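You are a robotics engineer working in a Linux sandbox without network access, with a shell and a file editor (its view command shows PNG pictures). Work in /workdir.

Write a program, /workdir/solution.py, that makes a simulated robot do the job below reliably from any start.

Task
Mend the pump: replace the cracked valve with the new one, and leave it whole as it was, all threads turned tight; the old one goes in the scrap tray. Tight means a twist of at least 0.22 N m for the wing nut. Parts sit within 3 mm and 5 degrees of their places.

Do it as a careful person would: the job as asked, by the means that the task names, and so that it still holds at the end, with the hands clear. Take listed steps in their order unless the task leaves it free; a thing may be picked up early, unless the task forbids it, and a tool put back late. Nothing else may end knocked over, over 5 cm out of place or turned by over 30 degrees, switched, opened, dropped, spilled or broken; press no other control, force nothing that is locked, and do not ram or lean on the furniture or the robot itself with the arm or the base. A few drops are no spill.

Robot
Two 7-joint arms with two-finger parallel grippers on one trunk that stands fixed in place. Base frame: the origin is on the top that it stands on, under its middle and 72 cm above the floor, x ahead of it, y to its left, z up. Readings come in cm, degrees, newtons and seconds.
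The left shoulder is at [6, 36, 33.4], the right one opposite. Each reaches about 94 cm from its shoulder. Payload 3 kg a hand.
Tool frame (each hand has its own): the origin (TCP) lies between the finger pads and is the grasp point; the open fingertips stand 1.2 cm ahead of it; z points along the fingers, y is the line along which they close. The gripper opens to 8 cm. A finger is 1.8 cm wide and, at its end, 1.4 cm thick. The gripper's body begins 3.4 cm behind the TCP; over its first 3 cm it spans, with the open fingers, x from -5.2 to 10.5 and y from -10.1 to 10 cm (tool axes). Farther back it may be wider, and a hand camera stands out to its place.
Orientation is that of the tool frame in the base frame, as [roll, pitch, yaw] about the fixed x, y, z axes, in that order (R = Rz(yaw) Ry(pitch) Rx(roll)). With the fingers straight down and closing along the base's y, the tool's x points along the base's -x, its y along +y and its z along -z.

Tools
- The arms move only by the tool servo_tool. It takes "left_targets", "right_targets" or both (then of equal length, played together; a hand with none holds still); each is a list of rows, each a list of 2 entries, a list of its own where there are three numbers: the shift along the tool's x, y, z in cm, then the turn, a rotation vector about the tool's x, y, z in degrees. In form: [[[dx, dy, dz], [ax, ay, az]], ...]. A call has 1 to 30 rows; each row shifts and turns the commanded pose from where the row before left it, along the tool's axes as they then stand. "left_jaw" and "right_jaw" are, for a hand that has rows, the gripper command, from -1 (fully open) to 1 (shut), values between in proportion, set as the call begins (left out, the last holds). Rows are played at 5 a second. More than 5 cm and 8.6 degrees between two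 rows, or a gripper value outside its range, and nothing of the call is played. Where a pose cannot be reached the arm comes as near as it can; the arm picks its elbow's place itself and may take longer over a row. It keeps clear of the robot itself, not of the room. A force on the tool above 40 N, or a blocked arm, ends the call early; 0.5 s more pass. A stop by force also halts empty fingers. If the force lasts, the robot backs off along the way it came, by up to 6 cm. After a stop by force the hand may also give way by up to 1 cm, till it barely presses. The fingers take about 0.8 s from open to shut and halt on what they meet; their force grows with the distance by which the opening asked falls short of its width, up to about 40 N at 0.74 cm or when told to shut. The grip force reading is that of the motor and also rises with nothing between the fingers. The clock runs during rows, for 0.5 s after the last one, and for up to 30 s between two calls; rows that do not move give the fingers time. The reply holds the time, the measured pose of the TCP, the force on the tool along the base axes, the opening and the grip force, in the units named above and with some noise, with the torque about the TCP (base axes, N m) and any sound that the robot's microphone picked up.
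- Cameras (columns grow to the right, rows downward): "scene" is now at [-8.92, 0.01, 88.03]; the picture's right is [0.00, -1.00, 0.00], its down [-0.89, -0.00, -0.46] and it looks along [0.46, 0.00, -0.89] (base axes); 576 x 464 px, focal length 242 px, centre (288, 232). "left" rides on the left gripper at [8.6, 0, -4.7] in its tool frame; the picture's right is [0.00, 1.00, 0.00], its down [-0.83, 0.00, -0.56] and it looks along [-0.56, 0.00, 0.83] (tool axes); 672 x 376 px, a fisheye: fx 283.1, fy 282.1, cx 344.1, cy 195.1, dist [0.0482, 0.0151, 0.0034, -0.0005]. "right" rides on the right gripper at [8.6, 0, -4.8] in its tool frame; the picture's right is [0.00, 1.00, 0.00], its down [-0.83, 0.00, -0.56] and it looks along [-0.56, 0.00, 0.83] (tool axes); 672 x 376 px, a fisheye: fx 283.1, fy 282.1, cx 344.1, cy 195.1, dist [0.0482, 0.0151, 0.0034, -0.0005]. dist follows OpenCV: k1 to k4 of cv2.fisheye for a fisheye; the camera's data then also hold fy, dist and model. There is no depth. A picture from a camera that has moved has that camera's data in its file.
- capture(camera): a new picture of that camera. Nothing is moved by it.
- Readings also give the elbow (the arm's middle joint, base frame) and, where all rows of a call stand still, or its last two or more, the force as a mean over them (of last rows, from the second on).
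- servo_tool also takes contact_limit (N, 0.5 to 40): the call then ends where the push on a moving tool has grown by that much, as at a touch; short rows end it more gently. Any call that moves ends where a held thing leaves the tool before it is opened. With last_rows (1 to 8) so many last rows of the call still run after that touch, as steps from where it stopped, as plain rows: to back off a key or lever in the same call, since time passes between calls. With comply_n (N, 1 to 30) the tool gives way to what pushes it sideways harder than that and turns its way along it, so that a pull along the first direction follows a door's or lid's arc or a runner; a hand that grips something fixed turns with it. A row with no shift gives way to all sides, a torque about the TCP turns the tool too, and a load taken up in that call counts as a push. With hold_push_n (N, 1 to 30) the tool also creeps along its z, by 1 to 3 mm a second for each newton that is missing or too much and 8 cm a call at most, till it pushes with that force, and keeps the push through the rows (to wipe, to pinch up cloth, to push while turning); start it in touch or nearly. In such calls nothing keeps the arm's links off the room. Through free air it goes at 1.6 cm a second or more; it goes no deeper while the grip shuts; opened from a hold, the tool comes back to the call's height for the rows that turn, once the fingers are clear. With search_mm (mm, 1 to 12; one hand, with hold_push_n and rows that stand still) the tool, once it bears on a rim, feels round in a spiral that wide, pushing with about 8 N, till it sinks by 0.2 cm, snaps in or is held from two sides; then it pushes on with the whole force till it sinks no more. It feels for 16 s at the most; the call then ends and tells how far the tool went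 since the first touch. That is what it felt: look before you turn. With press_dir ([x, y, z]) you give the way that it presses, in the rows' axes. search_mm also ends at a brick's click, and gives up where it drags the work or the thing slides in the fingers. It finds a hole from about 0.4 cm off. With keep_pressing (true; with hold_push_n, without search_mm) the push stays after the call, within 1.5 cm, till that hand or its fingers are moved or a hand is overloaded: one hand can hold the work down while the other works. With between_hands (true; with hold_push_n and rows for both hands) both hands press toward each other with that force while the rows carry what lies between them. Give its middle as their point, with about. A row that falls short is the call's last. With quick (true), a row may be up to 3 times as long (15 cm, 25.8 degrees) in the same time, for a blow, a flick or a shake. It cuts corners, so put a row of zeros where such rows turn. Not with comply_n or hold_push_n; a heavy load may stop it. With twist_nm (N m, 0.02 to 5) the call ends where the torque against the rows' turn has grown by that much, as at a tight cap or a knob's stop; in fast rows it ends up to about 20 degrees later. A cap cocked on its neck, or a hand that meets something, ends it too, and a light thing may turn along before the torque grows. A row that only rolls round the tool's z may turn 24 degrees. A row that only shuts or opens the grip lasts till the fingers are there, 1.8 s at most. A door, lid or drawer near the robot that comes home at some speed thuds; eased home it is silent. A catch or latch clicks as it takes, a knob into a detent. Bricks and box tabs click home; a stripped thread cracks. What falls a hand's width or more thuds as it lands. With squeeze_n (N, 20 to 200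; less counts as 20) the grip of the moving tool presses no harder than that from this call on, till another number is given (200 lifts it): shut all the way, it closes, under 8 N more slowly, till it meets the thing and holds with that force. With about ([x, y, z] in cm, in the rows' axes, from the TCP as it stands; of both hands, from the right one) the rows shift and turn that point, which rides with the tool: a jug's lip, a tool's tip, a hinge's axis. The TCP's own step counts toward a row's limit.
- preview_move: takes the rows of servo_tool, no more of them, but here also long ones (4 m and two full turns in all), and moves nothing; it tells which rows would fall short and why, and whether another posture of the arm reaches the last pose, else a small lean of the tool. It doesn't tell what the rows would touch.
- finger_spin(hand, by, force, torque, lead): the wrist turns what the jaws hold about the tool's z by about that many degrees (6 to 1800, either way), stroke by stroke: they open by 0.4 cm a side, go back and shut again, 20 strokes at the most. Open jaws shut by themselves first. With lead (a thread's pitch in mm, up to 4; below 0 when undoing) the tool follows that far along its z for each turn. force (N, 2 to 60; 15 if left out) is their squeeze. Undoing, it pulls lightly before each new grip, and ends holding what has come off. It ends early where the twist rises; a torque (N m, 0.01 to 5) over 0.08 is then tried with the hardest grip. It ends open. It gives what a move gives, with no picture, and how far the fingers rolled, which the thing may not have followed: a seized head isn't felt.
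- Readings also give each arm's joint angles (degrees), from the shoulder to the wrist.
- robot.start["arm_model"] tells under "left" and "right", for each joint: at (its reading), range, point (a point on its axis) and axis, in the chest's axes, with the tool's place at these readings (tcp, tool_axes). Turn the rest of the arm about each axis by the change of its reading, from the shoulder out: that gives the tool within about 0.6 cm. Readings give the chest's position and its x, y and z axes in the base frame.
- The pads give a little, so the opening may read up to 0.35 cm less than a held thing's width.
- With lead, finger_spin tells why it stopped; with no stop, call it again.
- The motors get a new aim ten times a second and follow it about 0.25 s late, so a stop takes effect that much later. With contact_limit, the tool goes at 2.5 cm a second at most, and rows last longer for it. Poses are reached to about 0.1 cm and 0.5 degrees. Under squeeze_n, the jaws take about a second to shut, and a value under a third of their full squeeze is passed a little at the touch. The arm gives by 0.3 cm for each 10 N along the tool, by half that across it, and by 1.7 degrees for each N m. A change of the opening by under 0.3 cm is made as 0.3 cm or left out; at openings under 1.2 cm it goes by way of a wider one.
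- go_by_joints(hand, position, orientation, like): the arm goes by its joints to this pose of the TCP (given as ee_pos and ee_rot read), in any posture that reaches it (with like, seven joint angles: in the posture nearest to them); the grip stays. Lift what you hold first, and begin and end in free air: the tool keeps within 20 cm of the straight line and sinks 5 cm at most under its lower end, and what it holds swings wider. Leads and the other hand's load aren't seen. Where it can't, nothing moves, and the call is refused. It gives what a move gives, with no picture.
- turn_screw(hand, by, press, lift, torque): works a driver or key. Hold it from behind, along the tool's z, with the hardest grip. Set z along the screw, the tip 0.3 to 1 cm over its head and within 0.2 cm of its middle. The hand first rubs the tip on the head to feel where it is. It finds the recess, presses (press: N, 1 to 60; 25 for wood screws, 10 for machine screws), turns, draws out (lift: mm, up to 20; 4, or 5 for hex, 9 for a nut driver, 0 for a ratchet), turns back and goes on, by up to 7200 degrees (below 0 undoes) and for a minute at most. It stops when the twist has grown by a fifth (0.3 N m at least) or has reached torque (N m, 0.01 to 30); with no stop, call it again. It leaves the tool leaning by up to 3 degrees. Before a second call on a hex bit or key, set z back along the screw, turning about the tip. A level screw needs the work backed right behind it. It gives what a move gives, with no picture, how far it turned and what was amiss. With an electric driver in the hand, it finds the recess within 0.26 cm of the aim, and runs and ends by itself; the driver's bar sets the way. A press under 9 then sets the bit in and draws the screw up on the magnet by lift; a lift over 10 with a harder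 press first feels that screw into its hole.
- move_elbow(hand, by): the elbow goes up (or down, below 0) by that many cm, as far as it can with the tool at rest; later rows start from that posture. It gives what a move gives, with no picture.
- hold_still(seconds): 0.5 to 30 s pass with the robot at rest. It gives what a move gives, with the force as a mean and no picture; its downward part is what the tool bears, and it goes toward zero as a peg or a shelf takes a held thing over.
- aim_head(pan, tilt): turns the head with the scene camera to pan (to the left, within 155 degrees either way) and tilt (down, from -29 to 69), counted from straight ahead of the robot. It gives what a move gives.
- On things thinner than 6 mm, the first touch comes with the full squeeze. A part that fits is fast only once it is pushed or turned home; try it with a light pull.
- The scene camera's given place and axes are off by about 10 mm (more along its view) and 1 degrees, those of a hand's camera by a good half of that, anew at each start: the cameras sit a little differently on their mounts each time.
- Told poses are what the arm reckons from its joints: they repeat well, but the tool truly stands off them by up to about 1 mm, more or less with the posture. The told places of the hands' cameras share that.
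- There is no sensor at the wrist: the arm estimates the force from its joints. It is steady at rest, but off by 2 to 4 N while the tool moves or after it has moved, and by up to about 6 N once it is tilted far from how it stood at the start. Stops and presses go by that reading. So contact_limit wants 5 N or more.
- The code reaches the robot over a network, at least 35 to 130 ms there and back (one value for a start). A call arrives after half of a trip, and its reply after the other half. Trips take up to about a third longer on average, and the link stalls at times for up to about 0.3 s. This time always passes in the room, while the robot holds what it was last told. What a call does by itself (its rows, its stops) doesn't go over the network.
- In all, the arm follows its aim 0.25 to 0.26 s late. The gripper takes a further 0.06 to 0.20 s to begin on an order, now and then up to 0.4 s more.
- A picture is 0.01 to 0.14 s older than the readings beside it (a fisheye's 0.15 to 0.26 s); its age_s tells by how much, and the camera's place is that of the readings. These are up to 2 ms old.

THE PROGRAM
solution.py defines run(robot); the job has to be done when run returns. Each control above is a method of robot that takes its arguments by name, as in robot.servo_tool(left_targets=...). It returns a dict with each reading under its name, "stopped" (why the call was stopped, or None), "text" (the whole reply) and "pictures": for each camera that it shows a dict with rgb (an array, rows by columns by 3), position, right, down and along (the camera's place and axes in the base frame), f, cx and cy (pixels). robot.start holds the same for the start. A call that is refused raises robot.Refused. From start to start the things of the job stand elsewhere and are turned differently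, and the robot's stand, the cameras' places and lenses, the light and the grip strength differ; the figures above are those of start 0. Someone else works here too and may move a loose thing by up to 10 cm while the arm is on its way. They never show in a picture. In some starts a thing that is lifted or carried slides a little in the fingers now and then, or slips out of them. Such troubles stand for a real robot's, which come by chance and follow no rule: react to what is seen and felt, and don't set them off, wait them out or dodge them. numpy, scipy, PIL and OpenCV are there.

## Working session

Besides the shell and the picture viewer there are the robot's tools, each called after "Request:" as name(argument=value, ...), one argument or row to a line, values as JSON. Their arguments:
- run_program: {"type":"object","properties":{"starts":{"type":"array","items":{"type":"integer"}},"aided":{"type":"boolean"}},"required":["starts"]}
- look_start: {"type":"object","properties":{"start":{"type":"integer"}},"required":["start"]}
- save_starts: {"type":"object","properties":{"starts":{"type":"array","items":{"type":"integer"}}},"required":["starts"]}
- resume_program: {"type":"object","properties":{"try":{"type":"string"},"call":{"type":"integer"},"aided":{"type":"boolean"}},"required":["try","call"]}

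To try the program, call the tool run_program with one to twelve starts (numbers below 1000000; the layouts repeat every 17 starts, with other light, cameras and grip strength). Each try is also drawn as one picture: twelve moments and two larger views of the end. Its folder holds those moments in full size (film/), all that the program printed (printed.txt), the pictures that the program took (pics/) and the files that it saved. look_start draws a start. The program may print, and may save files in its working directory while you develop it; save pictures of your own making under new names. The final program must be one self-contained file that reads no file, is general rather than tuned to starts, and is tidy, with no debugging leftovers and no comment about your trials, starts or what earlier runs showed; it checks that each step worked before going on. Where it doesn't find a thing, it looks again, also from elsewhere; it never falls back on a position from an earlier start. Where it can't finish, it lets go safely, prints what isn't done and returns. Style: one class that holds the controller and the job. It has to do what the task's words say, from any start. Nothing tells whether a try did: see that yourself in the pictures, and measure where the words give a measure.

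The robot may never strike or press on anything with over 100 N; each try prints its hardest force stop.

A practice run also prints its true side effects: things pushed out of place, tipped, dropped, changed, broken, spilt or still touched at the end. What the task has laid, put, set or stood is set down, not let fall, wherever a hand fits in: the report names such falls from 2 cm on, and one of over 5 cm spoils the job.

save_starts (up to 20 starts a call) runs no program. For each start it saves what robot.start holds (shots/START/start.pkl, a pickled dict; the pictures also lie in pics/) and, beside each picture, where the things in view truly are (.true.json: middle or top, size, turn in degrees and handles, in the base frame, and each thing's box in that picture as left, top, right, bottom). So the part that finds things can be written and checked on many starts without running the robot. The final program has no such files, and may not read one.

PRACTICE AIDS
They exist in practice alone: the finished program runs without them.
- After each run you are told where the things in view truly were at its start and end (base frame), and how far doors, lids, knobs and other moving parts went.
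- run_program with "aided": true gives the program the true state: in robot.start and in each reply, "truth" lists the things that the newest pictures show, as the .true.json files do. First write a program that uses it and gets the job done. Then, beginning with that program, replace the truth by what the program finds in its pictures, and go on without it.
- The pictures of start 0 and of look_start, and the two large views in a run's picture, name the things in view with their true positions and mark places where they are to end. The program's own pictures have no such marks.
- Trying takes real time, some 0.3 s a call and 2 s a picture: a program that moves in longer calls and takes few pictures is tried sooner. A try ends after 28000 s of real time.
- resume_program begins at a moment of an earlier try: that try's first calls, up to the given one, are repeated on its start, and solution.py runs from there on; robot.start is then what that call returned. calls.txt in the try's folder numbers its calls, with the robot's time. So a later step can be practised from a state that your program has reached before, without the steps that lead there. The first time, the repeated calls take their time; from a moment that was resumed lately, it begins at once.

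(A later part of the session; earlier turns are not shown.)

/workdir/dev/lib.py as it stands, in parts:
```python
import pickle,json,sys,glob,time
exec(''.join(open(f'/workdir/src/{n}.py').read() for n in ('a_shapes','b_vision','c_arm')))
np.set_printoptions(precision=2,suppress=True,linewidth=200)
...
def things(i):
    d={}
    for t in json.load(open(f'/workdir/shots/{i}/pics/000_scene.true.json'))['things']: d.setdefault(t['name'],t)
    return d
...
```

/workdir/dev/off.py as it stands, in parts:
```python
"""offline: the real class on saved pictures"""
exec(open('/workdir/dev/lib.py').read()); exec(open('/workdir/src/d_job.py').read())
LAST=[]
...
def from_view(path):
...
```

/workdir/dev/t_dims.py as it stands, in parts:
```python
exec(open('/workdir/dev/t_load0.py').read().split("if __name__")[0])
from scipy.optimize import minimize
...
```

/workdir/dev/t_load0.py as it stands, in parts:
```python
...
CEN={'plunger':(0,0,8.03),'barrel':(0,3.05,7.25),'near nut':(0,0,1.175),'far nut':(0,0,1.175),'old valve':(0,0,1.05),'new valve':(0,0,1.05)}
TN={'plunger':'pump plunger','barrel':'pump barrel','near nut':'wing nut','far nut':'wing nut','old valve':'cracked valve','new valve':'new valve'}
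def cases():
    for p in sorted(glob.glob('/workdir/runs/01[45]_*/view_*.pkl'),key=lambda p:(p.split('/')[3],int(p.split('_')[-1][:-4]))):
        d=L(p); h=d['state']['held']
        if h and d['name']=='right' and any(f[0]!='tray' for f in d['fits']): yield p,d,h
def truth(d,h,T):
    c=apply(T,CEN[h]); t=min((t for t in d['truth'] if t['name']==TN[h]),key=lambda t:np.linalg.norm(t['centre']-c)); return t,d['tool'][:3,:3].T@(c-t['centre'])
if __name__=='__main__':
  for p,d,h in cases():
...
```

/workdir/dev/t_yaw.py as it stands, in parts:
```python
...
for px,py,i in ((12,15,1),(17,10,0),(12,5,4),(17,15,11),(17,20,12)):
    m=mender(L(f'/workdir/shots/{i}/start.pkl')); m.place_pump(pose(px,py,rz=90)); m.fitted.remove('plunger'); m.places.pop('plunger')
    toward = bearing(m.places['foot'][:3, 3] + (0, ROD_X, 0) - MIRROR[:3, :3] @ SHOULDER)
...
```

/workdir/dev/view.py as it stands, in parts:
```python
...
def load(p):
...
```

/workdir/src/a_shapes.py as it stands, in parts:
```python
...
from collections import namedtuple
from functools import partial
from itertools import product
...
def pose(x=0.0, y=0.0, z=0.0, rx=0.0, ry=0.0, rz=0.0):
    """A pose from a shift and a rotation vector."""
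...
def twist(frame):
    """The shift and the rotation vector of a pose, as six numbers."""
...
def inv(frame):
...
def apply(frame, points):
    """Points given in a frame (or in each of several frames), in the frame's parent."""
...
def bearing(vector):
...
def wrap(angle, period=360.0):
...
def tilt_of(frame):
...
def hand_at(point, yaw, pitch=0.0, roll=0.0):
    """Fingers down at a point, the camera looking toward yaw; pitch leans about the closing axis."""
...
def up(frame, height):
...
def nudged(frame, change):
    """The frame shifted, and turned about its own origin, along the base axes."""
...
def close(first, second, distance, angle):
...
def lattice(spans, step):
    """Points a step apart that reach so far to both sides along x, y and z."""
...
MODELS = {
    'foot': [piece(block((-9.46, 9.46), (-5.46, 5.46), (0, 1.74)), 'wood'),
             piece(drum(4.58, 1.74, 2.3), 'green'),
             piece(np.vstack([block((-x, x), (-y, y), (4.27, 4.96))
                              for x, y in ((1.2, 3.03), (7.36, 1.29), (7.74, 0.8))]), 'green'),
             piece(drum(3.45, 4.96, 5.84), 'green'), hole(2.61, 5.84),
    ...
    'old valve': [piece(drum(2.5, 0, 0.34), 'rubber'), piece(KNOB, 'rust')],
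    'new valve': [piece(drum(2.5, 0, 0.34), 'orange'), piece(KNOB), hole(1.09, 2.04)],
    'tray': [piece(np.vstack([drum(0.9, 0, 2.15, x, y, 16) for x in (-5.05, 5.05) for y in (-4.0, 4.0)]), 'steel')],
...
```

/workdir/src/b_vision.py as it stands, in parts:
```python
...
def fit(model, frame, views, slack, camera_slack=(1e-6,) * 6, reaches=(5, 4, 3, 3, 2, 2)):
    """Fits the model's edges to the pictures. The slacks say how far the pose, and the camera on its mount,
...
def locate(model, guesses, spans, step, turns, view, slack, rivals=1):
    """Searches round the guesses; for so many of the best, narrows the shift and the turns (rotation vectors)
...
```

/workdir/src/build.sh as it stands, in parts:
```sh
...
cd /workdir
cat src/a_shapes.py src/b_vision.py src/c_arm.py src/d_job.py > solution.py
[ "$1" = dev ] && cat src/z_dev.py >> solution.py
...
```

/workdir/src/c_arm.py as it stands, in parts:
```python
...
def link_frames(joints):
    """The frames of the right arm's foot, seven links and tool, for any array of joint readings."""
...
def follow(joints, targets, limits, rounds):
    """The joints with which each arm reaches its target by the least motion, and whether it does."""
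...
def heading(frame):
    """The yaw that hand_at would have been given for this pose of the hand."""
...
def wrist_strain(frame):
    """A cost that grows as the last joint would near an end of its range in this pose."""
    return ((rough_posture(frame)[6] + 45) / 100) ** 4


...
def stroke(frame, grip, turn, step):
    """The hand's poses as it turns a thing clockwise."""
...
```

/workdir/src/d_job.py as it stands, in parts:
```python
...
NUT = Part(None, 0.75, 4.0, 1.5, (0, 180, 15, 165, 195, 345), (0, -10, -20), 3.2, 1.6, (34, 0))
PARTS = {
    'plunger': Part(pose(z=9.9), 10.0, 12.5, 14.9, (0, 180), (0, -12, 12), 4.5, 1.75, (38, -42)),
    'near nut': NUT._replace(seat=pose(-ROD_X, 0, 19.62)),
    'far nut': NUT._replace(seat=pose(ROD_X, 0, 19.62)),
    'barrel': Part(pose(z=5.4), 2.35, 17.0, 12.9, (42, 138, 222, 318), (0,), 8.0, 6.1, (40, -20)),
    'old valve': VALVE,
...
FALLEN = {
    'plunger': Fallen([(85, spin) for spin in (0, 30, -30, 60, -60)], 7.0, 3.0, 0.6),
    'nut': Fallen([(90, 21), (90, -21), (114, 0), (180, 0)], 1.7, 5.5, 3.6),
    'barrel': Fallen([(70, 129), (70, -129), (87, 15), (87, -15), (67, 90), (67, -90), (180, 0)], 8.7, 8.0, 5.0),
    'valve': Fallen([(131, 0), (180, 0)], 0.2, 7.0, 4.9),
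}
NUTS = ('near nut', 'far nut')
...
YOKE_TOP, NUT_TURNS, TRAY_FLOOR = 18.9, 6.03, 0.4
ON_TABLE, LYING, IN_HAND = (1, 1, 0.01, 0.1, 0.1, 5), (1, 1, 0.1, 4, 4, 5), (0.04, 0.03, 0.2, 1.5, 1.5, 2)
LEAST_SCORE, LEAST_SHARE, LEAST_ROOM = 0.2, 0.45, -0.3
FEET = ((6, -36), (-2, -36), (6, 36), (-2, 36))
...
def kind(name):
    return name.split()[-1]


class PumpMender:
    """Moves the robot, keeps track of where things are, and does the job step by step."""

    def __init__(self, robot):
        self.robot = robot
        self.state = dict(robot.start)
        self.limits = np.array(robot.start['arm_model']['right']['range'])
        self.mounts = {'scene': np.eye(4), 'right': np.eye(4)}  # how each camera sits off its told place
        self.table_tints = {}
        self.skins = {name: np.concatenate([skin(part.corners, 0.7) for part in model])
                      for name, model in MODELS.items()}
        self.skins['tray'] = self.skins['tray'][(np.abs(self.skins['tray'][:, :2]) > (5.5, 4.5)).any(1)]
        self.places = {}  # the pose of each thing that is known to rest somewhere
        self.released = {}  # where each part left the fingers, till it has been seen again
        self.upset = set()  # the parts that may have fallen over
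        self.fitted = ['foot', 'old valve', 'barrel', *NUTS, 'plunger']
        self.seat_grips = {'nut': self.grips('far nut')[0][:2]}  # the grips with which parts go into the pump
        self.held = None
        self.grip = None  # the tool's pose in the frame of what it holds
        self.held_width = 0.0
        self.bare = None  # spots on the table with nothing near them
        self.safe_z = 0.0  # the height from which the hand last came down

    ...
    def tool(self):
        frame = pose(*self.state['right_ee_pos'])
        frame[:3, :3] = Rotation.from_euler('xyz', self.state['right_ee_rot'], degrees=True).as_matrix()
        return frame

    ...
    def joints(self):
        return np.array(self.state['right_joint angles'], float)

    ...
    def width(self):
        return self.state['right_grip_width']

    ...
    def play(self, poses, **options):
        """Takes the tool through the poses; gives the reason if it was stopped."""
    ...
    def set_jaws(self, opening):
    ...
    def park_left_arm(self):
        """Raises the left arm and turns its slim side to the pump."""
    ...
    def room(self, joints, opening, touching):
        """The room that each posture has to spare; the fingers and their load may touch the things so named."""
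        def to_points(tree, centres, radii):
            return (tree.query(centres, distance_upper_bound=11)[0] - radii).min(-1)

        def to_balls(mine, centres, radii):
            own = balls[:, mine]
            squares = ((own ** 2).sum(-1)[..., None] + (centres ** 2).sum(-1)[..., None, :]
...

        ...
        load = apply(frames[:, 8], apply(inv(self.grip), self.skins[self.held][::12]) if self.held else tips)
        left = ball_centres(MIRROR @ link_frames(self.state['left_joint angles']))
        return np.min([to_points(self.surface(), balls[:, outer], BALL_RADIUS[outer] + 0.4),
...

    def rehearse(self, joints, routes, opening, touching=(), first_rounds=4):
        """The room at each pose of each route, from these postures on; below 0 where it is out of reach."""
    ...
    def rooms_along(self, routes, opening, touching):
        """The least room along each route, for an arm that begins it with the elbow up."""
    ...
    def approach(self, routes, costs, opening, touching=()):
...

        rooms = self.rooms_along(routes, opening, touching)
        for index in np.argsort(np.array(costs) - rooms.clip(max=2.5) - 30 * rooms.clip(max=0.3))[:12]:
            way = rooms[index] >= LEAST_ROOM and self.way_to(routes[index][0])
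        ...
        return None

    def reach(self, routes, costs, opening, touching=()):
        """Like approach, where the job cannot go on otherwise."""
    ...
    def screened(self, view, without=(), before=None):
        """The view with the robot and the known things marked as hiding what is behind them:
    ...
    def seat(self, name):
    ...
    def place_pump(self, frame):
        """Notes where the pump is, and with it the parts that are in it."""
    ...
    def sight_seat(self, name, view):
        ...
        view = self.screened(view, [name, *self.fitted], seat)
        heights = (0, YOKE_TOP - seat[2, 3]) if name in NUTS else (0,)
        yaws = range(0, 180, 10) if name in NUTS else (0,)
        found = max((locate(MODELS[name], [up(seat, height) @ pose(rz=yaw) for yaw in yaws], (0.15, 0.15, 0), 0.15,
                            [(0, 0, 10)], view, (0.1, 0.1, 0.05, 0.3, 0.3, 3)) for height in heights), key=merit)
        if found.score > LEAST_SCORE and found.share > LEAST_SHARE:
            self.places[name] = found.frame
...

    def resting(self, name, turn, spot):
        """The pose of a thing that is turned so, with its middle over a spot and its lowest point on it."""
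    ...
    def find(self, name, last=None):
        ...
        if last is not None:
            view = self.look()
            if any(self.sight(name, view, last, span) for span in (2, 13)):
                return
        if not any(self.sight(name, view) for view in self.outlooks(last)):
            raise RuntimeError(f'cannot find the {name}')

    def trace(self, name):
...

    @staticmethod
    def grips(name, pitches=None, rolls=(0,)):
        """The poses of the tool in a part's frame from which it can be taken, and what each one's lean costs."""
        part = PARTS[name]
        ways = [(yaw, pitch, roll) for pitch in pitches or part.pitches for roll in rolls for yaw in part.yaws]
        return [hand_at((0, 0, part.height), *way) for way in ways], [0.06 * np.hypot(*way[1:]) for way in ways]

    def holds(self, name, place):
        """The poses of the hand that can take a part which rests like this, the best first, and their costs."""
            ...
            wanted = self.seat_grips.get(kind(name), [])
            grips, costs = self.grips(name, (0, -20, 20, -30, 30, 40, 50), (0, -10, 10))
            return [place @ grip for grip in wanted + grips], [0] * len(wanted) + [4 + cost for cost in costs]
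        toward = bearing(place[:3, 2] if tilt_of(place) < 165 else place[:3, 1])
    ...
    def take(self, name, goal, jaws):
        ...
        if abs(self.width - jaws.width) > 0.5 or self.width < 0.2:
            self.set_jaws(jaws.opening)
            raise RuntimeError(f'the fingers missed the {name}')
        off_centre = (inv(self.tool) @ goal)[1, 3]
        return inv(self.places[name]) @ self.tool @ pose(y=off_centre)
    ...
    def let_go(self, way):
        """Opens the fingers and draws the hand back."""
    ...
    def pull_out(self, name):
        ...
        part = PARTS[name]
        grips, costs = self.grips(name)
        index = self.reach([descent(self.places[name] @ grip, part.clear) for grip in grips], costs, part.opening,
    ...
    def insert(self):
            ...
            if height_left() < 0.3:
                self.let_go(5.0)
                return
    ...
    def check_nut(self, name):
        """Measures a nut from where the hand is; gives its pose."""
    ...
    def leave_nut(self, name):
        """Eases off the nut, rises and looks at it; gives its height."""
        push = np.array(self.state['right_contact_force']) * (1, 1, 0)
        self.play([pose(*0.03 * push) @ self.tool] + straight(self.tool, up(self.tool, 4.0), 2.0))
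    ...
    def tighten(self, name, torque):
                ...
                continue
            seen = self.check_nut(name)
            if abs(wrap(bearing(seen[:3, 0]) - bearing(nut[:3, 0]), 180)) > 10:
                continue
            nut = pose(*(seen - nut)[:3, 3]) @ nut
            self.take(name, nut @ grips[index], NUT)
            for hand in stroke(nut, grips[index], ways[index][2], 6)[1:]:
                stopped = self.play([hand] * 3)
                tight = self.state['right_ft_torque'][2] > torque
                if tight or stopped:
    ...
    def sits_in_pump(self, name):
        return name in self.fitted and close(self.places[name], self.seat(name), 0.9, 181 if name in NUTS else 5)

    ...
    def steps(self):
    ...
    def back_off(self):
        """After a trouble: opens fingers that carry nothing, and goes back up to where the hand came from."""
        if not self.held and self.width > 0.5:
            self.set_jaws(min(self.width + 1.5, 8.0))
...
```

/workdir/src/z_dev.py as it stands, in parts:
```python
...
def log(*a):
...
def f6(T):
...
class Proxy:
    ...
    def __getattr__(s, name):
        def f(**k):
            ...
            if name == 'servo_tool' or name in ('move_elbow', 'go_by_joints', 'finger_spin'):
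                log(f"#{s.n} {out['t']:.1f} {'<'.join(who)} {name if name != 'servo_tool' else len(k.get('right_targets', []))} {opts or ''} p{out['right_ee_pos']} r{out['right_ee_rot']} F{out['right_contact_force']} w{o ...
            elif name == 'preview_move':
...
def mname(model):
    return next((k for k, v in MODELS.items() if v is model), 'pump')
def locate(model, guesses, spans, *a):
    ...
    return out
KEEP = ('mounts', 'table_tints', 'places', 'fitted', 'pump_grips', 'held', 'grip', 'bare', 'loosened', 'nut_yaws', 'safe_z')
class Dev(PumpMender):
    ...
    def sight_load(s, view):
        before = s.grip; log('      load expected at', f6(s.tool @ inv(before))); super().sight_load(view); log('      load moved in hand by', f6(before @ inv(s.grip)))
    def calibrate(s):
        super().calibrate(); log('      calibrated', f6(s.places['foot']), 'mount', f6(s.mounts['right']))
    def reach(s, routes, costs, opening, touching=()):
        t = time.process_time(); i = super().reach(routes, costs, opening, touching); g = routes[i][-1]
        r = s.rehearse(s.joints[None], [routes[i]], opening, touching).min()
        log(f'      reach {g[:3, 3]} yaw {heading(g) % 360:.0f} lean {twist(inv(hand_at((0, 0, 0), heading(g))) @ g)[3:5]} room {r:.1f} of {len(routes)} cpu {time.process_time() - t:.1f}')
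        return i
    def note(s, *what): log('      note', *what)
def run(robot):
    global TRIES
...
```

```bash
cd /workdir; cat > dev/sub.py <<'E'
def sub(path, *pairs):
    s=open(path).read()
    for a,b in zip(pairs[::2],pairs[1::2]):
        assert s.count(a)==1,(s.count(a),a)
        s=s.replace(a,b)
    open(path,'w').write(s)
J='/workdir/src/d_job.py'; A='/workdir/src/a_shapes.py'; B='/workdir/src/b_vision.py'; C='/workdir/src/c_arm.py'; Z='/workdir/src/z_dev.py'
E
python - <<'E'
exec(open('/workdir/dev/sub.py').read())
sub(A,"from functools import partial","from functools import lru_cache, partial")
sub(J,
'''    @staticmethod
    def grips(name, pitches=None, rolls=(0,)):
        """The poses of the tool in a part's frame from which it can be taken, and what each one's lean costs."""
        part = PARTS[name]
        ways = [(yaw, pitch, roll) for pitch in pitches or part.pitches for roll in rolls for yaw in part.yaws]
        return [hand_at((0, 0, part.height), *way) for way in ways], [0.06 * np.hypot(*way[1:]) for way in ways]

''','',
'''    return name.split()[-1]
''','''    return name.split()[-1]


@lru_cache
def grips_for(name, pitches=None, rolls=(0,)):
    """The poses of the tool in a part's frame from which it can be taken, and what each one's lean costs."""
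    part = PARTS[name]
    ways = [(yaw, pitch, roll) for pitch in pitches or part.pitches for roll in rolls for yaw in part.yaws]
    return [hand_at((0, 0, part.height), *way) for way in ways], [0.06 * np.hypot(*way[1:]) for way in ways]
''',
"self.grips('far nut')","grips_for('far nut')",
"self.grips(name, (0,","grips_for(name, (0,",
"self.grips(name)","grips_for(name)",
"return [place @ grip for grip in wanted + grips], [0]","return place @ np.array(wanted + grips), [0]",
'''            view = self.look()
            if any(self.sight(name, view, last, span) for span in (2, 13)):
                return
''','''            view = self.look()
            for span in (2, 13):
                if self.sight(name, view, last, span):
                    return
                self.upset.update({name} & set(PARTS))
''',
'''            self.set_jaws(jaws.opening)
            raise''','''            self.set_jaws(jaws.opening)
            self.upset.update({name} - set(self.fitted))
            raise''',
'''        heights = (0, YOKE_TOP - seat[2, 3]) if name in NUTS else (0,)
        yaws = range(0, 180, 10) if name in NUTS else (0,)
        found = max((locate(MODELS[name], [up(seat, height) @ pose(rz=yaw) for yaw in yaws], (0.15, 0.15, 0), 0.15,
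                            [(0, 0, 10)], view, (0.1, 0.1, 0.05, 0.3, 0.3, 3)) for height in heights), key=merit)
''','''        heights, yaws, turn = (0,), (0,), 0 if kind(name) == 'valve' else 3
        if name in NUTS:
            known = bearing((inv(seat) @ self.places.get(name, seat))[:3, 0])
            heights, yaws, turn = (0, YOKE_TOP - seat[2, 3]), known + np.arange(-90, 90, 10), 10
        found = max((locate(MODELS[name], [up(seat, height) @ pose(rz=yaw) for yaw in yaws], (0.15, 0.15, 0), 0.15,
                            [(0, 0, turn)], view, IN_SEAT) for height in heights), key=merit)
''',
"ON_TABLE, LYING, IN_HAND = (1, 1, 0.01, 0.1, 0.1, 5), (1, 1, 0.1, 4, 4, 5), (0.04, 0.03, 0.2, 1.5, 1.5, 2)\n",
"# how far a fit may shift and turn a thing from where it is expected\nON_TABLE, LYING = (1, 1, 0.01, 0.1, 0.1, 5), (1, 1, 0.1, 4, 4, 5)\nIN_SEAT, IN_HAND = (0.1, 0.1, 0.05, 0.3, 0.3, 3), (0.04, 0.03, 0.2, 1.5, 1.5, 2)\n",
'''            seen = self.check_nut(name)
            if abs(wrap(bearing(seen[:3, 0]) - bearing(nut[:3, 0]), 180)) > 10:
                continue
            nut = pose(*(seen - nut)[:3, 3]) @ nut
            self.take(name, nut @ grips[index], NUT)
            for hand in stroke(nut, grips[index], ways[index][2], 6)[1:]:
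                stopped = self.play([hand] * 3)
''','''            if not close(self.check_nut(name), nut, 1.0, 8):
                continue
            self.take(name, self.places[name] @ grips[index], NUT)
            for _ in range(ways[index][2] // 6):
                stopped = self.play([nudged(self.tool, np.array([0, 0, 0, 0, 0, -6]))] * 3)
''',
'''                self.let_go(5.0)''','''                self.let_go(part.clear)''',
"close(self.places[name], self.seat(name), 0.9, 181 if name in NUTS else 5)","(name in NUTS or close(self.places[name], self.seat(name), 0.4, 5))",
"if not self.held and self.width > 0.5:","if not self.held and self.width > 0.5 and self.state['right_finger_force'] > 10:",
)
sub(Z,"KEEP = ('mounts', 'table_tints', 'places', 'fitted', 'pump_grips', 'held', 'grip', 'bare', 'loosened', 'nut_yaws', 'safe_z')","KEEP = ('mounts', 'table_tints', 'places', 'fitted', 'seat_grips', 'held', 'grip', 'bare', 'released', 'upset', 'held_width', 'safe_z')",
'''    def reach(s, routes, costs, opening, touching=()):
        t = time.process_time(); i = super().reach(routes, costs, opening, touching); g = routes[i][-1]
''','''    def approach(s, routes, costs, opening, touching=()):
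        t = time.process_time(); i = super().approach(routes, costs, opening, touching)
        if i is None: log('      reach NONE of', len(routes), 'best room', s.rooms_along(routes, opening, touching).max().round(1)); return i
        g = min(routes[i], key=lambda T: round(T[2, 3], 2))
''',
"    def note(s, *what): log('      note', *what)\n",
'''    def sight(s, name, view, *a):
        ok = super().sight(name, view, *a); T = s.places.get(name)
        log(f'      sight {name}', f'{T[:3, 3]} yaw {bearing(T[:3, 0]):.0f} tilt {tilt_of(T):.0f}' if ok else 'NONE', 'upset' if name in s.upset else '')
        if s.views: s.views[-1]['fits'].append((name, list(s.fitted), (T if ok else np.eye(4), 0, 0)))
        return ok
    def sight_seat(s, name, view):
        ok = super().sight_seat(name, view); log(f'      seat {name}', f6(inv(s.seat(name)) @ s.places[name]) if ok else 'NONE'); return ok
''',
"    return next((k for k, v in MODELS.items() if v is model), 'pump')","    return next((k for k, v in MODELS.items() if v is model), '?')",
'''log('      load moved in hand by', f6(before @ inv(s.grip)))''','''log('      load moved in hand by', f6(inv(s.grip) @ before))
        if s.views: s.views[-1]['fits'].append((s.held, list(s.fitted), (s.tool @ inv(s.grip), 0, 0)))''',
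'''F{out['right_contact_force']} w''','''F{out['right_contact_force']} Tz{out['right_ft_torque'][2]} w''',
)
E
cat > dev/mock.py <<'E'
"""kinematic mock: checks planning only"""
import sys,json,pickle,time,traceback,inspect
exec(''.join(open(f'/workdir/src/{n}.py').read() for n in ('a_shapes','b_vision','c_arm','d_job')))
np.set_printoptions(precision=1,suppress=True,linewidth=200)
def things(i):
    d={}
    for t in json.load(open(f'/workdir/shots/{i}/pics/000_scene.true.json'))['things']: d.setdefault(t['name'],t)
    return d
class Robot:
    class Refused(Exception): pass
    def __init__(s,i):
        s.start=pickle.load(open(f'/workdir/shots/{i}/start.pkl','rb')); s.q=np.array(s.start['right_joint angles']); s.ql=s.start['left_joint angles']; s.w=8; s.t=0; s.lim=np.array(s.start['arm_model']['right']['range']); s.next_w=0; s.tz=0
    def out(s,stopped=None):
        T=link_frames(s.q)[8]
        return {'right_ee_pos':T[:3,3],'right_ee_rot':Rotation.from_matrix(T[:3,:3]).as_euler('xyz',degrees=True),'right_joint angles':s.q,'left_joint angles':s.ql,'right_grip_width':s.w,'stopped':stopped,'text':'','right_contact_force':[0,0,0],'right_ft_torque':[0,0,s.tz],'right_finger_force':0}
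    def servo_tool(s,right_targets,right_jaw=None,**k):
        T=link_frames(s.q)[8]; assert len(right_targets)<=30
        for a,b in right_targets:
            assert np.linalg.norm(a)<=5 and np.linalg.norm(b)<=8.6,(a,b)
            T=T@pose(*a,*b); s.q=follow(s.q[None],T[None],s.lim,4)[0][0]; s.t+=.2
        s.t+=.6; s.tz+=.1
        if right_jaw is not None: s.w=max(4*(1-right_jaw),s.next_w if right_jaw==1 else 0); s.tz=0
        return s.out()
    def preview_move(s,**k): return {'text':'ok'}
    def hold_still(s,**k): s.t+=.5; return s.out()
    def go_by_joints(s,hand,position,orientation,like):
        if hand=='left': s.ql=like
        else: s.q=np.array(like); s.nj=getattr(s,'nj',0)+1
        s.t+=3; return s.out()
class M(PumpMender):
    def __init__(s,i):
        super().__init__(Robot(i)); s.d=things(i); s.i=i; s.log=[]; s.rng=np.random.default_rng(i); s.asides=0
    def look(s,camera='right'): return None
    def survey(s):
        d=s.d; s.place_pump(pose(*d['pump plunger']['centre'][:2],0,rz=90)); s.park_left_arm()
        for n in NUTS: s.places[n]=up(s.places[n],-.72)
        for yaw in (70,160,115):
            above=s.places['foot'][:3,3]
            s.reach([[hand_at(above+(0,0,34),yaw+turn)@pose(x=back)] for back in(4,8,12) for turn in(0,-15,15)],0.5*np.arange(9),8.0)
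        s.places['leaflet']=pose(*d['leaflet']['centre'][:2],0,rz=d['leaflet']['yaw']+180); s.places['new valve']=pose(*d['new valve']['centre'][:2],rz=d['new valve']['yaw']+180); s.places['tray']=pose(*d['scrap']['top'][:2],0,rz=d['scrap']['yaw'])
        s.bare=lattice((10,27,0),1)+(34,-17,0)
    def sight_pump(s,v): pass
    def sight_load(s,v): pass
    def sight_seat(s,name,v):
        if name in s.released: s.places[name]=s.released[name]
        return True
    def crank(s,hand,start,end,*a,**k):
        r=super().crank(hand,start,end,*a,**k); n=min(NUTS,key=lambda n:np.linalg.norm((s.seat(n)-hand)[:2,3]))
        s.places[n]=pose(*s.seat(n)[:2,3],19.62 if end>start else 18.9,rz=heading(hand)+360*end+np.sign(end-start)*(35+s.rng.uniform(-15,15))); return r
    def sight(s,name,*a):
        if name in s.released:
            T=s.released[name]; t=tilt_of(T); c=apply(T,s.skins[name].mean(0))*(1,1,0); ax=bearing(T[:3,2])+90
            if t<{'nut':38,'valve':75}.get(kind(name),8): s.places[name]=s.resting(name,pose(rz=bearing(T[:3,0])),c); s.upset.discard(name)
            else: r=min(FALLEN[kind(name)].rests,key=lambda r:abs(r[0]-t)); s.places[name]=s.resting(name,pose(rz=ax)@pose(rx=r[0])@pose(rz=r[1]),c)
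        return True
    def take(s,name,goal,jaws):
        s.robot.next_w=jaws.width; g=super().take(name,goal,jaws); s.robot.next_w=0; return g
    def put_aside(s): s.asides+=1; super().put_aside()
    def approach(s,routes,costs,opening,touching=(),**k):
        t=time.time(); who=[f.function for f in inspect.stack(0)[1:4] if f.function!='reach'][0]
        i=super().approach(routes,costs,opening,touching,**k)
        if i is None: s.log.append(f'   {who:10s} {str(s.held):9s} NONE best room {s.rooms_along(routes,opening,touching).max():.1f}')
        else:
            g=min(routes[i],key=lambda T:round(T[2,3],2)); r=s.rehearse(s.joints[None],[routes[i]],opening,touching).min()
            s.log.append(f'   {who:10s} {str(s.held):9s} {g[:3,3]} yaw {heading(g)%360:.0f}->{heading(routes[i][-1])%360:.0f} lean {twist(inv(hand_at((0,0,0),heading(g)))@g)[3:5]} room {r:.1f} q {s.joints.round()} t {s.robot.t:.0f} cpu {time.time()-t:.1f}')
            s.q3=max(getattr(s,'q3',0),abs(s.joints[2])); s.worst=min(getattr(s,'worst',9),r)
        if '-v' in sys.argv: print(s.log.pop(),flush=True)
        return i
def one(i):
    m=M(i)
    try:
        for w,f in m.steps(): f()
        return f"{i} ok {round(m.robot.t)} worst {m.worst:.1f} reposes {getattr(m.robot,'nj',0)} qmax3 {m.q3:.0f} asides {m.asides} none {[l.split()[0] for l in m.log if 'NONE' in l]} cpu {time.process_time():.0f}"
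    except RuntimeError as e: return f"{i} FAIL {e} {[f.name for f in traceback.extract_tb(e.__traceback__)][2:]}\n"+'\n'.join(m.log[-2:])
if __name__=='__main__':
    from multiprocessing import Pool
    ids=[int(a) for a in sys.argv[1:] if a!='-v']
    for r in (Pool(8,maxtasksperchild=1).map(one,ids,1) if len(ids)>1 else map(one,ids)): print(r)
E
nproc; export OMP_NUM_THREADS=1 OPENBLAS_NUM_THREADS=1; python dev/mock.py 12 -v 2>&1 | cut -c1-170
```

```text
2
   survey     None      [15.6 16.2 34. ] yaw 70->70 lean [-0.  0.] room 3.9 q [ 60.  -3.  19. 121.   1.  62.   9.] t 6 cpu 0.3
   survey     None      [20.8 18.6 34. ] yaw 160->160 lean [0. 0.] room 4.0 q [ 58.   3.  17. 114.  -1.  63. -84.] t 9 cpu 0.2
   survey     None      [18.7 16.4 34. ] yaw 115->115 lean [-0.  0.] room 4.0 q [ 59.  -2.  17. 119.   1.  62. -39.] t 12 cpu 0.2
   pull_out   None      [17.  20.  24.8] yaw 90->90 lean [0. 0.] room 1.3 q [ 60.   3.  19. 109.  -1.  68. -10.] t 13 cpu 0.2
   put_aside  plunger   [ 38.  -42.   14.9] yaw 80->80 lean [-0. -0.] room 4.0 q [-11. -25.  -0. 168.  -0.  37. -91.] t 41 cpu 0.6
   dip        None      [14.9 15.5 21.5] yaw 90->90 lean [0. 0.] room 3.0 q [ 77.  -1.  -0. 132.  -0.  49. -13.] t 62 cpu 0.8
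   pull_out   None      [17.  13.6 21.1] yaw 260->260 lean [0. 0.] room 2.2 q [  85.   -1.   -8.  132.   -0.   48. -183.] t 100 cpu 0.4
   put_aside  near nut  [33.9  0.   1.5] yaw 245->245 lean [-0.  0.] room 4.0 q [  52.   19.   -0.  145.   -0.   17. -193.] t 111 cpu 0.5
   dip        None      [15.  24.6 21.7] yaw 170->170 lean [ -0. -20.] room 0.9 q [  65.   20.   11.  104.   19.   60. -105.] t 120 cpu 1.0
   pull_out   None      [17.  26.4 21.1] yaw 137->137 lean [  0. -10.] room 1.9 q [ 72.  17.   6. 110.   9.  48. -65.] t 154 cpu 0.5
   put_aside  far nut   [34.  -8.   1.5] yaw 125->125 lean [  0. -10.] room 3.3 q [  57.   14.   -8.  153.   47.   16. -122.] t 163 cpu 0.6
   pull_out   None      [17.  20.  18.3] yaw 132->132 lean [-0.  0.] room 0.9 q [ 80.   3.  -2. 112.   0.  65. -53.] t 171 cpu 0.3
   put_aside  barrel    [ 44.5 -21.1  12.9] yaw 122->122 lean [ 0. -0.] room 4.0 q [  21.   -6.    0.  153.    0.   32. -101.] t 190 cpu 1.1
   pull_out   None      [17.  20.   7.3] yaw 132->132 lean [-0.  0.] room 0.9 q [ 79.  10.   0. 120.   0.  50. -53.] t 205 cpu 0.5
   scrap      old valve [  9.4 -15.2   3.7] yaw 240->240 lean [ -0. -30.] room 1.8 q [  80.  -13.   -5.  170.    8.   52. -171.] t 218 cpu 0.7
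   pick       None      [30.5 11.8  2.4] yaw 240->240 lean [-0.  0.] room 1.0 q [  63.   23.   -0.  130.   -0.   27. -177.] t 230 cpu 2.1
   insert     new valve [17.  20.   7.3] yaw 132->132 lean [0. 0.] room 0.9 q [ 83.  10.  -4. 120.   1.  50. -54.] t 239 cpu 0.6
   pick       None      [ 44.5 -21.1  12.9] yaw 122->122 lean [ 0. -0.] room 0.9 q [  21.   -9.   -0.  153.   -0.   36. -101.] t 257 cpu 0.4
   insert     barrel    [17.  20.  18.3] yaw 132->132 lean [0. 0.] room 2.3 q [ 79.   3.  -0. 112.  -0.  65. -53.] t 272 cpu 0.5
   pick       None      [34.  -8.   1.5] yaw 140->140 lean [-0.  0.] room 2.1 q [  60.    9.  -13.  156.    9.   15. -101.] t 284 cpu 0.3
   insert     far nut   [17.  26.4 21.1] yaw 170->122 lean [ 0. -0.] room 1.1 q [ 85.  19.  -6. 105.   2.  56. -91.] t 293 cpu 0.7
   dip        None      [15.  24.6 21.7] yaw 170->170 lean [ -0. -20.] room 0.9 q [  76.   20.   -1.  103.   23.   61. -107.] t 300 cpu 0.7
   pick       None      [33.9  0.   1.5] yaw 260->260 lean [-0.  0.] room 2.1 q [114.  30. -55. 141.  52.  31. 116.] t 342 cpu 0.4
   insert     near nut  [17.  13.6 21.1] yaw 230->158 lean [-0.  0.] room 3.6 q [  84.   -1.   -7.  132.   -0.   48. -152.] t 356 cpu 1.4
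   dip        None      [19.1 11.7 21.5] yaw 270->270 lean [0. 0.] room 2.2 q [  86.   -1.   -9.  132.   -0.   49. -192.] t 364 cpu 0.9
   tighten    None      [17.  13.6 20.4] yaw 228->132 lean [0. 0.] room 2.0 q [  81.   -0.   -4.  133.   -0.   47. -151.] t 408 cpu 0.5
   tighten    None      [17.  26.4 20.4] yaw 165->117 lean [ -0. -10.] room 1.9 q [ 82.  20.  -5. 106.  14.  55. -95.] t 421 cpu 0.6
   tighten    None      [17.  13.6 20.4] yaw 228->132 lean [0. 0.] room 2.0 q [  82.   -0.   -5.  133.   -0.   47. -151.] t 438 cpu 0.5
   pick       None      [ 38.  -42.   14.9] yaw 80->80 lean [-0. -0.] room 1.3 q [-11. -28.  -0. 167.  -0.  41. -91.] t 464 cpu 0.4
   insert     plunger   [17.  20.  24.8] yaw 90->90 lean [0. 0.] room 1.6 q [ 79.   2.   0. 109.   0.  68. -11.] t 488 cpu 0.5
12 ok 499 worst 0.9 reposes 24 qmax3 55 asides 4 none [] cpu 21
```

```bash
cd /workdir; python - <<'E'
exec(open('/workdir/dev/sub.py').read())
sub(C,"+ 45) / 100) ** 4","+ 45) / 125) ** 4")
sub(J,'''        for index in np.argsort(np.array(costs) - rooms.clip''','''        costs = np.add(costs, [wrist_strain(route[0]) for route in routes])
        for index in np.argsort(costs - rooms.clip''')
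E
export OMP_NUM_THREADS=1 OPENBLAS_NUM_THREADS=1; sed -i 's/Pool(8/Pool(2/' dev/mock.py; time python dev/mock.py $(seq 0 16) 2>&1 | cut -c1-170
```

```text
0 ok 488 worst 0.9 reposes 24 qmax3 24 asides 5 none [] cpu 24
1 ok 488 worst 0.1 reposes 28 qmax3 23 asides 4 none [] cpu 18
2 ok 497 worst 0.7 reposes 32 qmax3 24 asides 4 none [] cpu 17
3 ok 480 worst 0.7 reposes 27 qmax3 20 asides 4 none [] cpu 17
4 ok 466 worst 0.4 reposes 22 qmax3 20 asides 4 none [] cpu 18
5 ok 511 worst 0.5 reposes 35 qmax3 20 asides 4 none [] cpu 17
6 ok 489 worst 0.7 reposes 27 qmax3 25 asides 4 none [] cpu 16
7 ok 506 worst 0.9 reposes 30 qmax3 25 asides 5 none ['insert'] cpu 18
8 ok 502 worst 0.7 reposes 29 qmax3 24 asides 5 none ['insert'] cpu 17
9 ok 484 worst 0.5 reposes 26 qmax3 24 asides 4 none [] cpu 16
10 ok 509 worst 0.7 reposes 30 qmax3 25 asides 5 none ['insert'] cpu 18
11 ok 473 worst 0.9 reposes 24 qmax3 25 asides 4 none [] cpu 15
12 ok 484 worst 0.9 reposes 25 qmax3 22 asides 4 none [] cpu 16
13 ok 511 worst 0.3 reposes 29 qmax3 22 asides 5 none [] cpu 22
14 FAIL the arm has no clear way there ['pick', 'reach']
   scrap      old valve [17.12125544 -4.37269758  2.75      ] yaw 135->135 lean [-1.62110872e-25 -1.05474705e-25] room 1.6 q [ 59.  -5.  13. 168.   4.  17. -67.] t 198 cp
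   pick       None      NONE best room -0.0
15 ok 479 worst 0.9 reposes 25 qmax3 22 asides 4 none [] cpu 15
16 ok 485 worst 0.7 reposes 23 qmax3 25 asides 5 none ['insert'] cpu 17
real	2m33.789s
user	4m44.328s
sys	0m5.622s
```

```bash
cd /workdir; export OMP_NUM_THREADS=1 OPENBLAS_NUM_THREADS=1; cat > dev/t_load.py <<'E'
exec(open('/workdir/dev/t_load0.py').read().split("if __name__")[0])
for p,d,h in cases():
    m,v,d=from_view(p); m.upset=set(); e=m.tool@inv(m.grip); n=len(LAST); t0=time.time(); m.sight_load(v); f=m.tool@inv(m.grip)
    t,a=truth(d,h,e); _,b=truth(d,h,f)
    sh=fit(MODELS[h],f,[m.screened(v,[h,*m.places],f)],(1e-4,)*6,reaches=(2,))[2]
    print(p[18:-4].replace('_start','_').replace('view_',''),h[:8].ljust(8),'exp',a.round(1),'fit',b.round(1),f'tilt {t["tilt"]} e{tilt_of(e):.0f} f{tilt_of(f):.0f} sh {sh:.2f}',f'SEARCH {LAST[-1][0][2]:.2f} {time.time()-t0:.0f}s' if len(LAST)>n else '')
E
python dev/t_load.py 2>&1 | sed 's/  */ /g; s/\[ /[/g; s/-0\. /0 /g; s/0\. /0 /g; s/-0\.\]/0]/g' | cut -c1-120
```

```text
start0/50 plunger exp [0 0 0.] fit [0 0.1 0 ] tilt 0 e0 f0 sh 0.78 
start0/93 near nut exp [0 0 0.] fit [0 0 0.1] tilt 0 e0 f1 sh 0.71 SEARCH 0.46 0s
start11/38 plunger exp [0 -0.1 0 ] fit [-0.1 0 0.1] tilt 0 e0 f0 sh 0.77 
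start11/81 near nut exp [0 -0.1 0.1] fit [0 0 0.1] tilt 0 e0 f0 sh 0.93 
start11/122 far nut exp [-0.2 0.1 0 ] fit [-0.1 0.1 0.1] tilt 0 e0 f0 sh 0.90 
start11/143 barrel exp [0 -0.1 0 ] fit [-0.1 -0.1 0 ] tilt 0 e0 f0 sh 0.78 
start11/170 old valv exp [0 0 0.] fit [0 0 0.] tilt 40 e40 f40 sh 0.85 
start11/189 new valv exp [0 0 -0.1] fit [-0.1 0 -0.1] tilt 0 e0 f1 sh 0.97 
start11/193 new valv exp [-0.1 0 0 ] fit [-0.1 0 -0.1] tilt 3 e0 f2 sh 0.97 
start11/213 barrel exp [0 0.1 0 ] fit [-0.1 0.1 0.1] tilt 0 e0 f0 sh 0.85 
start11/216 barrel exp [-0.1 0 0 ] fit [-0.1 0 0 ] tilt 0 e0 f0 sh 0.88 
start11/240 near nut exp [0 -0.1 0 ] fit [-0.1 0 0 ] tilt 0 e0 f1 sh 0.88 
start11/244 near nut exp [-0.3 0 0.2] fit [-0.3 0 0.1] tilt 2 e0 f1 sh 0.85 
start11/299 far nut exp [-0.1 0 0 ] fit [-0.1 0.1 0.1] tilt 0 e0 f0 sh 0.87 
start11/302 far nut exp [0 0.1 0 ] fit [0 0.1 0 ] tilt 0 e0 f0 sh 0.88 
start11/359 plunger exp [-0.1 0.1 0 ] fit [-0.2 0.1 0.1] tilt 0 e0 f0 sh 0.80 
start11/363 plunger exp [-0.1 0 0 ] fit [-0.1 0 0 ] tilt 1 e0 f0 sh 0.78 
start12/34 plunger exp [0 0 0.] fit [0 0.1 0 ] tilt 0 e0 f1 sh 0.81 
start12/77 near nut exp [0 0 0] fit [0.1 0 0 ] tilt 0 e0 f0 sh 0.84 
start13/38 plunger exp [0 0 0] fit [-0.1 0 0.1] tilt 0 e0 f0 sh 0.76 
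start13/84 near nut exp [-0.1 0 0.1] fit [-0.1 0 0.1] tilt 0 e0 f0 sh 0.52 SEARCH 0.51 0s
start13/125 far nut exp [0 -0.1 0.1] fit [-0.1 0 0.1] tilt 0 e0 f0 sh 0.82 
start15/34 plunger exp [0.1 0 0 ] fit [0.1 0 0 ] tilt 0 e0 f1 sh 0.81 
start15/77 near nut exp [0 0 0.1] fit [0 0 0.] tilt 0 e0 f0 sh 0.73 
start15/121 far nut exp [0.1 0.1 0.1] fit [0.1 0 0 ] tilt 0 e0 f0 sh 0.81 
start15/142 barrel exp [0.1 0 0 ] fit [0.1 0 0 ] tilt 1 e0 f0 sh 0.79 
start2/38 plunger exp [0 -0.1 0 ] fit [-0.1 0 0.1] tilt 0 e0 f0 sh 0.82 
start3/36 plunger exp [0.1 0 0 ] fit [0 0 0.] tilt 0 e0 f0 sh 0.78 
start3/101 near nut exp [0 0 0.] fit [0 0 0.] tilt 0 e0 f0 sh 0.88 
start3/142 far nut exp [0 0 0.] fit [0 0 0.1] tilt 0 e0 f0 sh 0.85 
start3/163 barrel exp [0.1 0 0 ] fit [0 0.1 0 ] tilt 1 e0 f0 sh 0.82 
start3/192 old valv exp [-0.1 -0.1 0 ] fit [0 0 -0.1] tilt 40 e40 f40 sh 0.88 
start3/216 new valv exp [-0.1 0 0 ] fit [-0.1 0.1 0 ] tilt 0 e0 f1 sh 0.97 
start3/240 new valv exp [0 -0.1 0 ] fit [0 0 -0.1] tilt 0 e0 f0 sh 0.86 
start3/244 new valv exp [-0.2 0 0.2] fit [-0.1 0 0.1] tilt 1 e0 f1 sh 0.72 
start3/270 barrel exp [0.1 0 0 ] fit [0 0 0.] tilt 0 e0 f0 sh 0.87 
start3/274 barrel exp [0 -0.1 0 ] fit [0 -0.1 0 ] tilt 0 e0 f0 sh 0.79 
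start3/300 near nut exp [0 -0.1 0.1] fit [0 0 0.1] tilt 1 e0 f0 sh 0.61 SEARCH 0.50 0s
start3/304 near nut exp [-0.1 0 0.1] fit [-0.1 0 0.1] tilt 0 e0 f0 sh 0.88 
start3/359 far nut exp [0 0 0.] fit [0 0.1 0 ] tilt 0 e0 f0 sh 0.87 
start3/363 far nut exp [-0.1 0 0.2] fit [-0.1 0 0.2] tilt 1 e0 f1 sh 0.95 
start3/371 far nut exp [-0.2 0 0.2] fit [-0.2 0 0.2] tilt 2 e0 f1 sh 0.80 
start3/377 far nut exp [-0.4 0 0.3] fit [-0.3 0.1 0.3] tilt 5 e0 f11 sh 0.61 SEARCH 0.57 0s
start3/383 far nut exp [-0.4 0 0.3] fit [-0.3 0 0.3] tilt 5 e0 f10 sh 0.59 SEARCH 0.61 0s
start3/389 far nut exp [-0.4 0 0.3] fit [-0.4 0.1 0.4] tilt 5 e0 f10 sh 0.68 SEARCH 0.61 0s
start3/395 far nut exp [-0.4 0 0.3] fit [-0.2 0.1 0.2] tilt 5 e0 f2 sh 0.58 SEARCH 0.65 0s
start3/401 far nut exp [-0.4 0 0.3] fit [-0.4 0 0.4] tilt 5 e0 f10 sh 0.63 SEARCH 0.58 0s
start4/39 plunger exp [-0.1 0 0 ] fit [-0.1 0 0 ] tilt 0 e0 f0 sh 0.86 
start7/36 plunger exp [-0.1 0.4 -0.2] fit [-0.2 0 0.1] tilt 4 e0 f4 sh 0.81 SEARCH 0.83 1s
start7/42 plunger exp [-0.1 0.4 -0.2] fit [-0.2 0 0.1] tilt 4 e0 f4 sh 0.83 SEARCH 0.83 1s
start7/48 plunger exp [-0.1 0.4 -0.2] fit [-0.1 0 0.1] tilt 3 e0 f3 sh 0.82 SEARCH 0.82 1s
start7/54 plunger exp [-0.1 0.4 -0.1] fit [-0.3 0 0.2] tilt 4 e0 f4 sh 0.84 SEARCH 0.81 1s
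start7/60 plunger exp [-0.1 0.4 -0.2] fit [-0.2 0 0.1] tilt 4 e0 f4 sh 0.82 SEARCH 0.84 1s
start8/39 plunger exp [0 0 0.1] fit [-0.1 0 0.1] tilt 0 e0 f0 sh 0.81 
start11/240 near nut exp [-0.1 -0.1 0 ] fit [-0.1 0 0.1] tilt 0 e0 f1 sh 0.70 SEARCH 0.56 0s
start11/244 near nut exp [0.1 0 -0.1] fit [0.1 0 0 ] tilt 3 e0 f1 sh 0.89 
start11/279 far nut exp [-0.1 0 0 ] fit [-0.1 0.1 0.1] tilt 0 e0 f1 sh 0.91 
start11/283 far nut exp [-0.1 0.1 0.1] fit [-0.1 0.1 0.1] tilt 2 e0 f0 sh 0.88 
start11/290 far nut exp [-0.1 0.1 0.1] fit [-0.1 0.1 0.1] tilt 1 e0 f1 sh 0.90 
start11/297 far nut exp [-0.4 0.1 0.3] fit [-0.4 0.1 0.3] tilt 1 e0 f0 sh 0.77 
```

```bash
cd /workdir; export OMP_NUM_THREADS=1 OPENBLAS_NUM_THREADS=1; sed -i 's/(0.04, 0.03, 0.2, 1.5, 1.5, 2)/(0.02, 0.05, 0.2, 1.5, 1.5, 2)/' src/d_job.py; cat > dev/t_seat.py <<'E'
exec(open('/workdir/dev/t_load0.py').read().split("if __name__")[0])
for p in sorted(glob.glob('/workdir/runs/01[45]_*/view_*.pkl'),key=lambda p:(p.split('/')[3],int(p.split('_')[-1][:-4]))):
    d=L(p)
    if d['name']!='right' or d['state']['held'] or 'foot' not in d['state']['places']: continue
    foot=d['state']['places']['foot']
    for name in PARTS:
        seat=foot@PARTS[name].seat
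        if np.linalg.norm((seat-d['tool'])[:2,3])>3.2 or d['tool'][2,3]>43: continue
        ts=[t for t in d['truth'] if t['name']==TN[name] and np.linalg.norm(np.subtract(t['centre'],apply(seat,CEN[name])))<1.5]
        if not ts: continue
        if name=='barrel' and 'plunger' in d['state']['fitted'] or 'valve' in name and 'barrel' in d['state']['fitted']: continue
        m,v,d=from_view(p); m.upset=set(); n=len(LAST); ok=m.sight_seat(name,v); t=ts[0]
        T=m.places.get(name,seat)
        print(p[23:-4].replace('view_',''),name[:8].ljust(8),'ok' if ok else 'NO',(apply(T,CEN[name])-t['centre']).round(1),'yaw',round(wrap(bearing(T[:3,0])-t['yaw'],180)),' '.join(f'{r[1]:.2f}/{r[2]:.2f}' for r,_ in LAST[n:]),f'h{d["tool"][2,3]:.0f}')
E
python dev/t_seat.py 2>&1 | sed 's/  */ /g; s/\[ /[/g; s/-0\. /0 /g; s/0\. /0 /g; s/-0\.\]/0]/g' | cut -c1-70 | paste - - | column -t -s$'\t'
```

```text
bash: column: command not found
```

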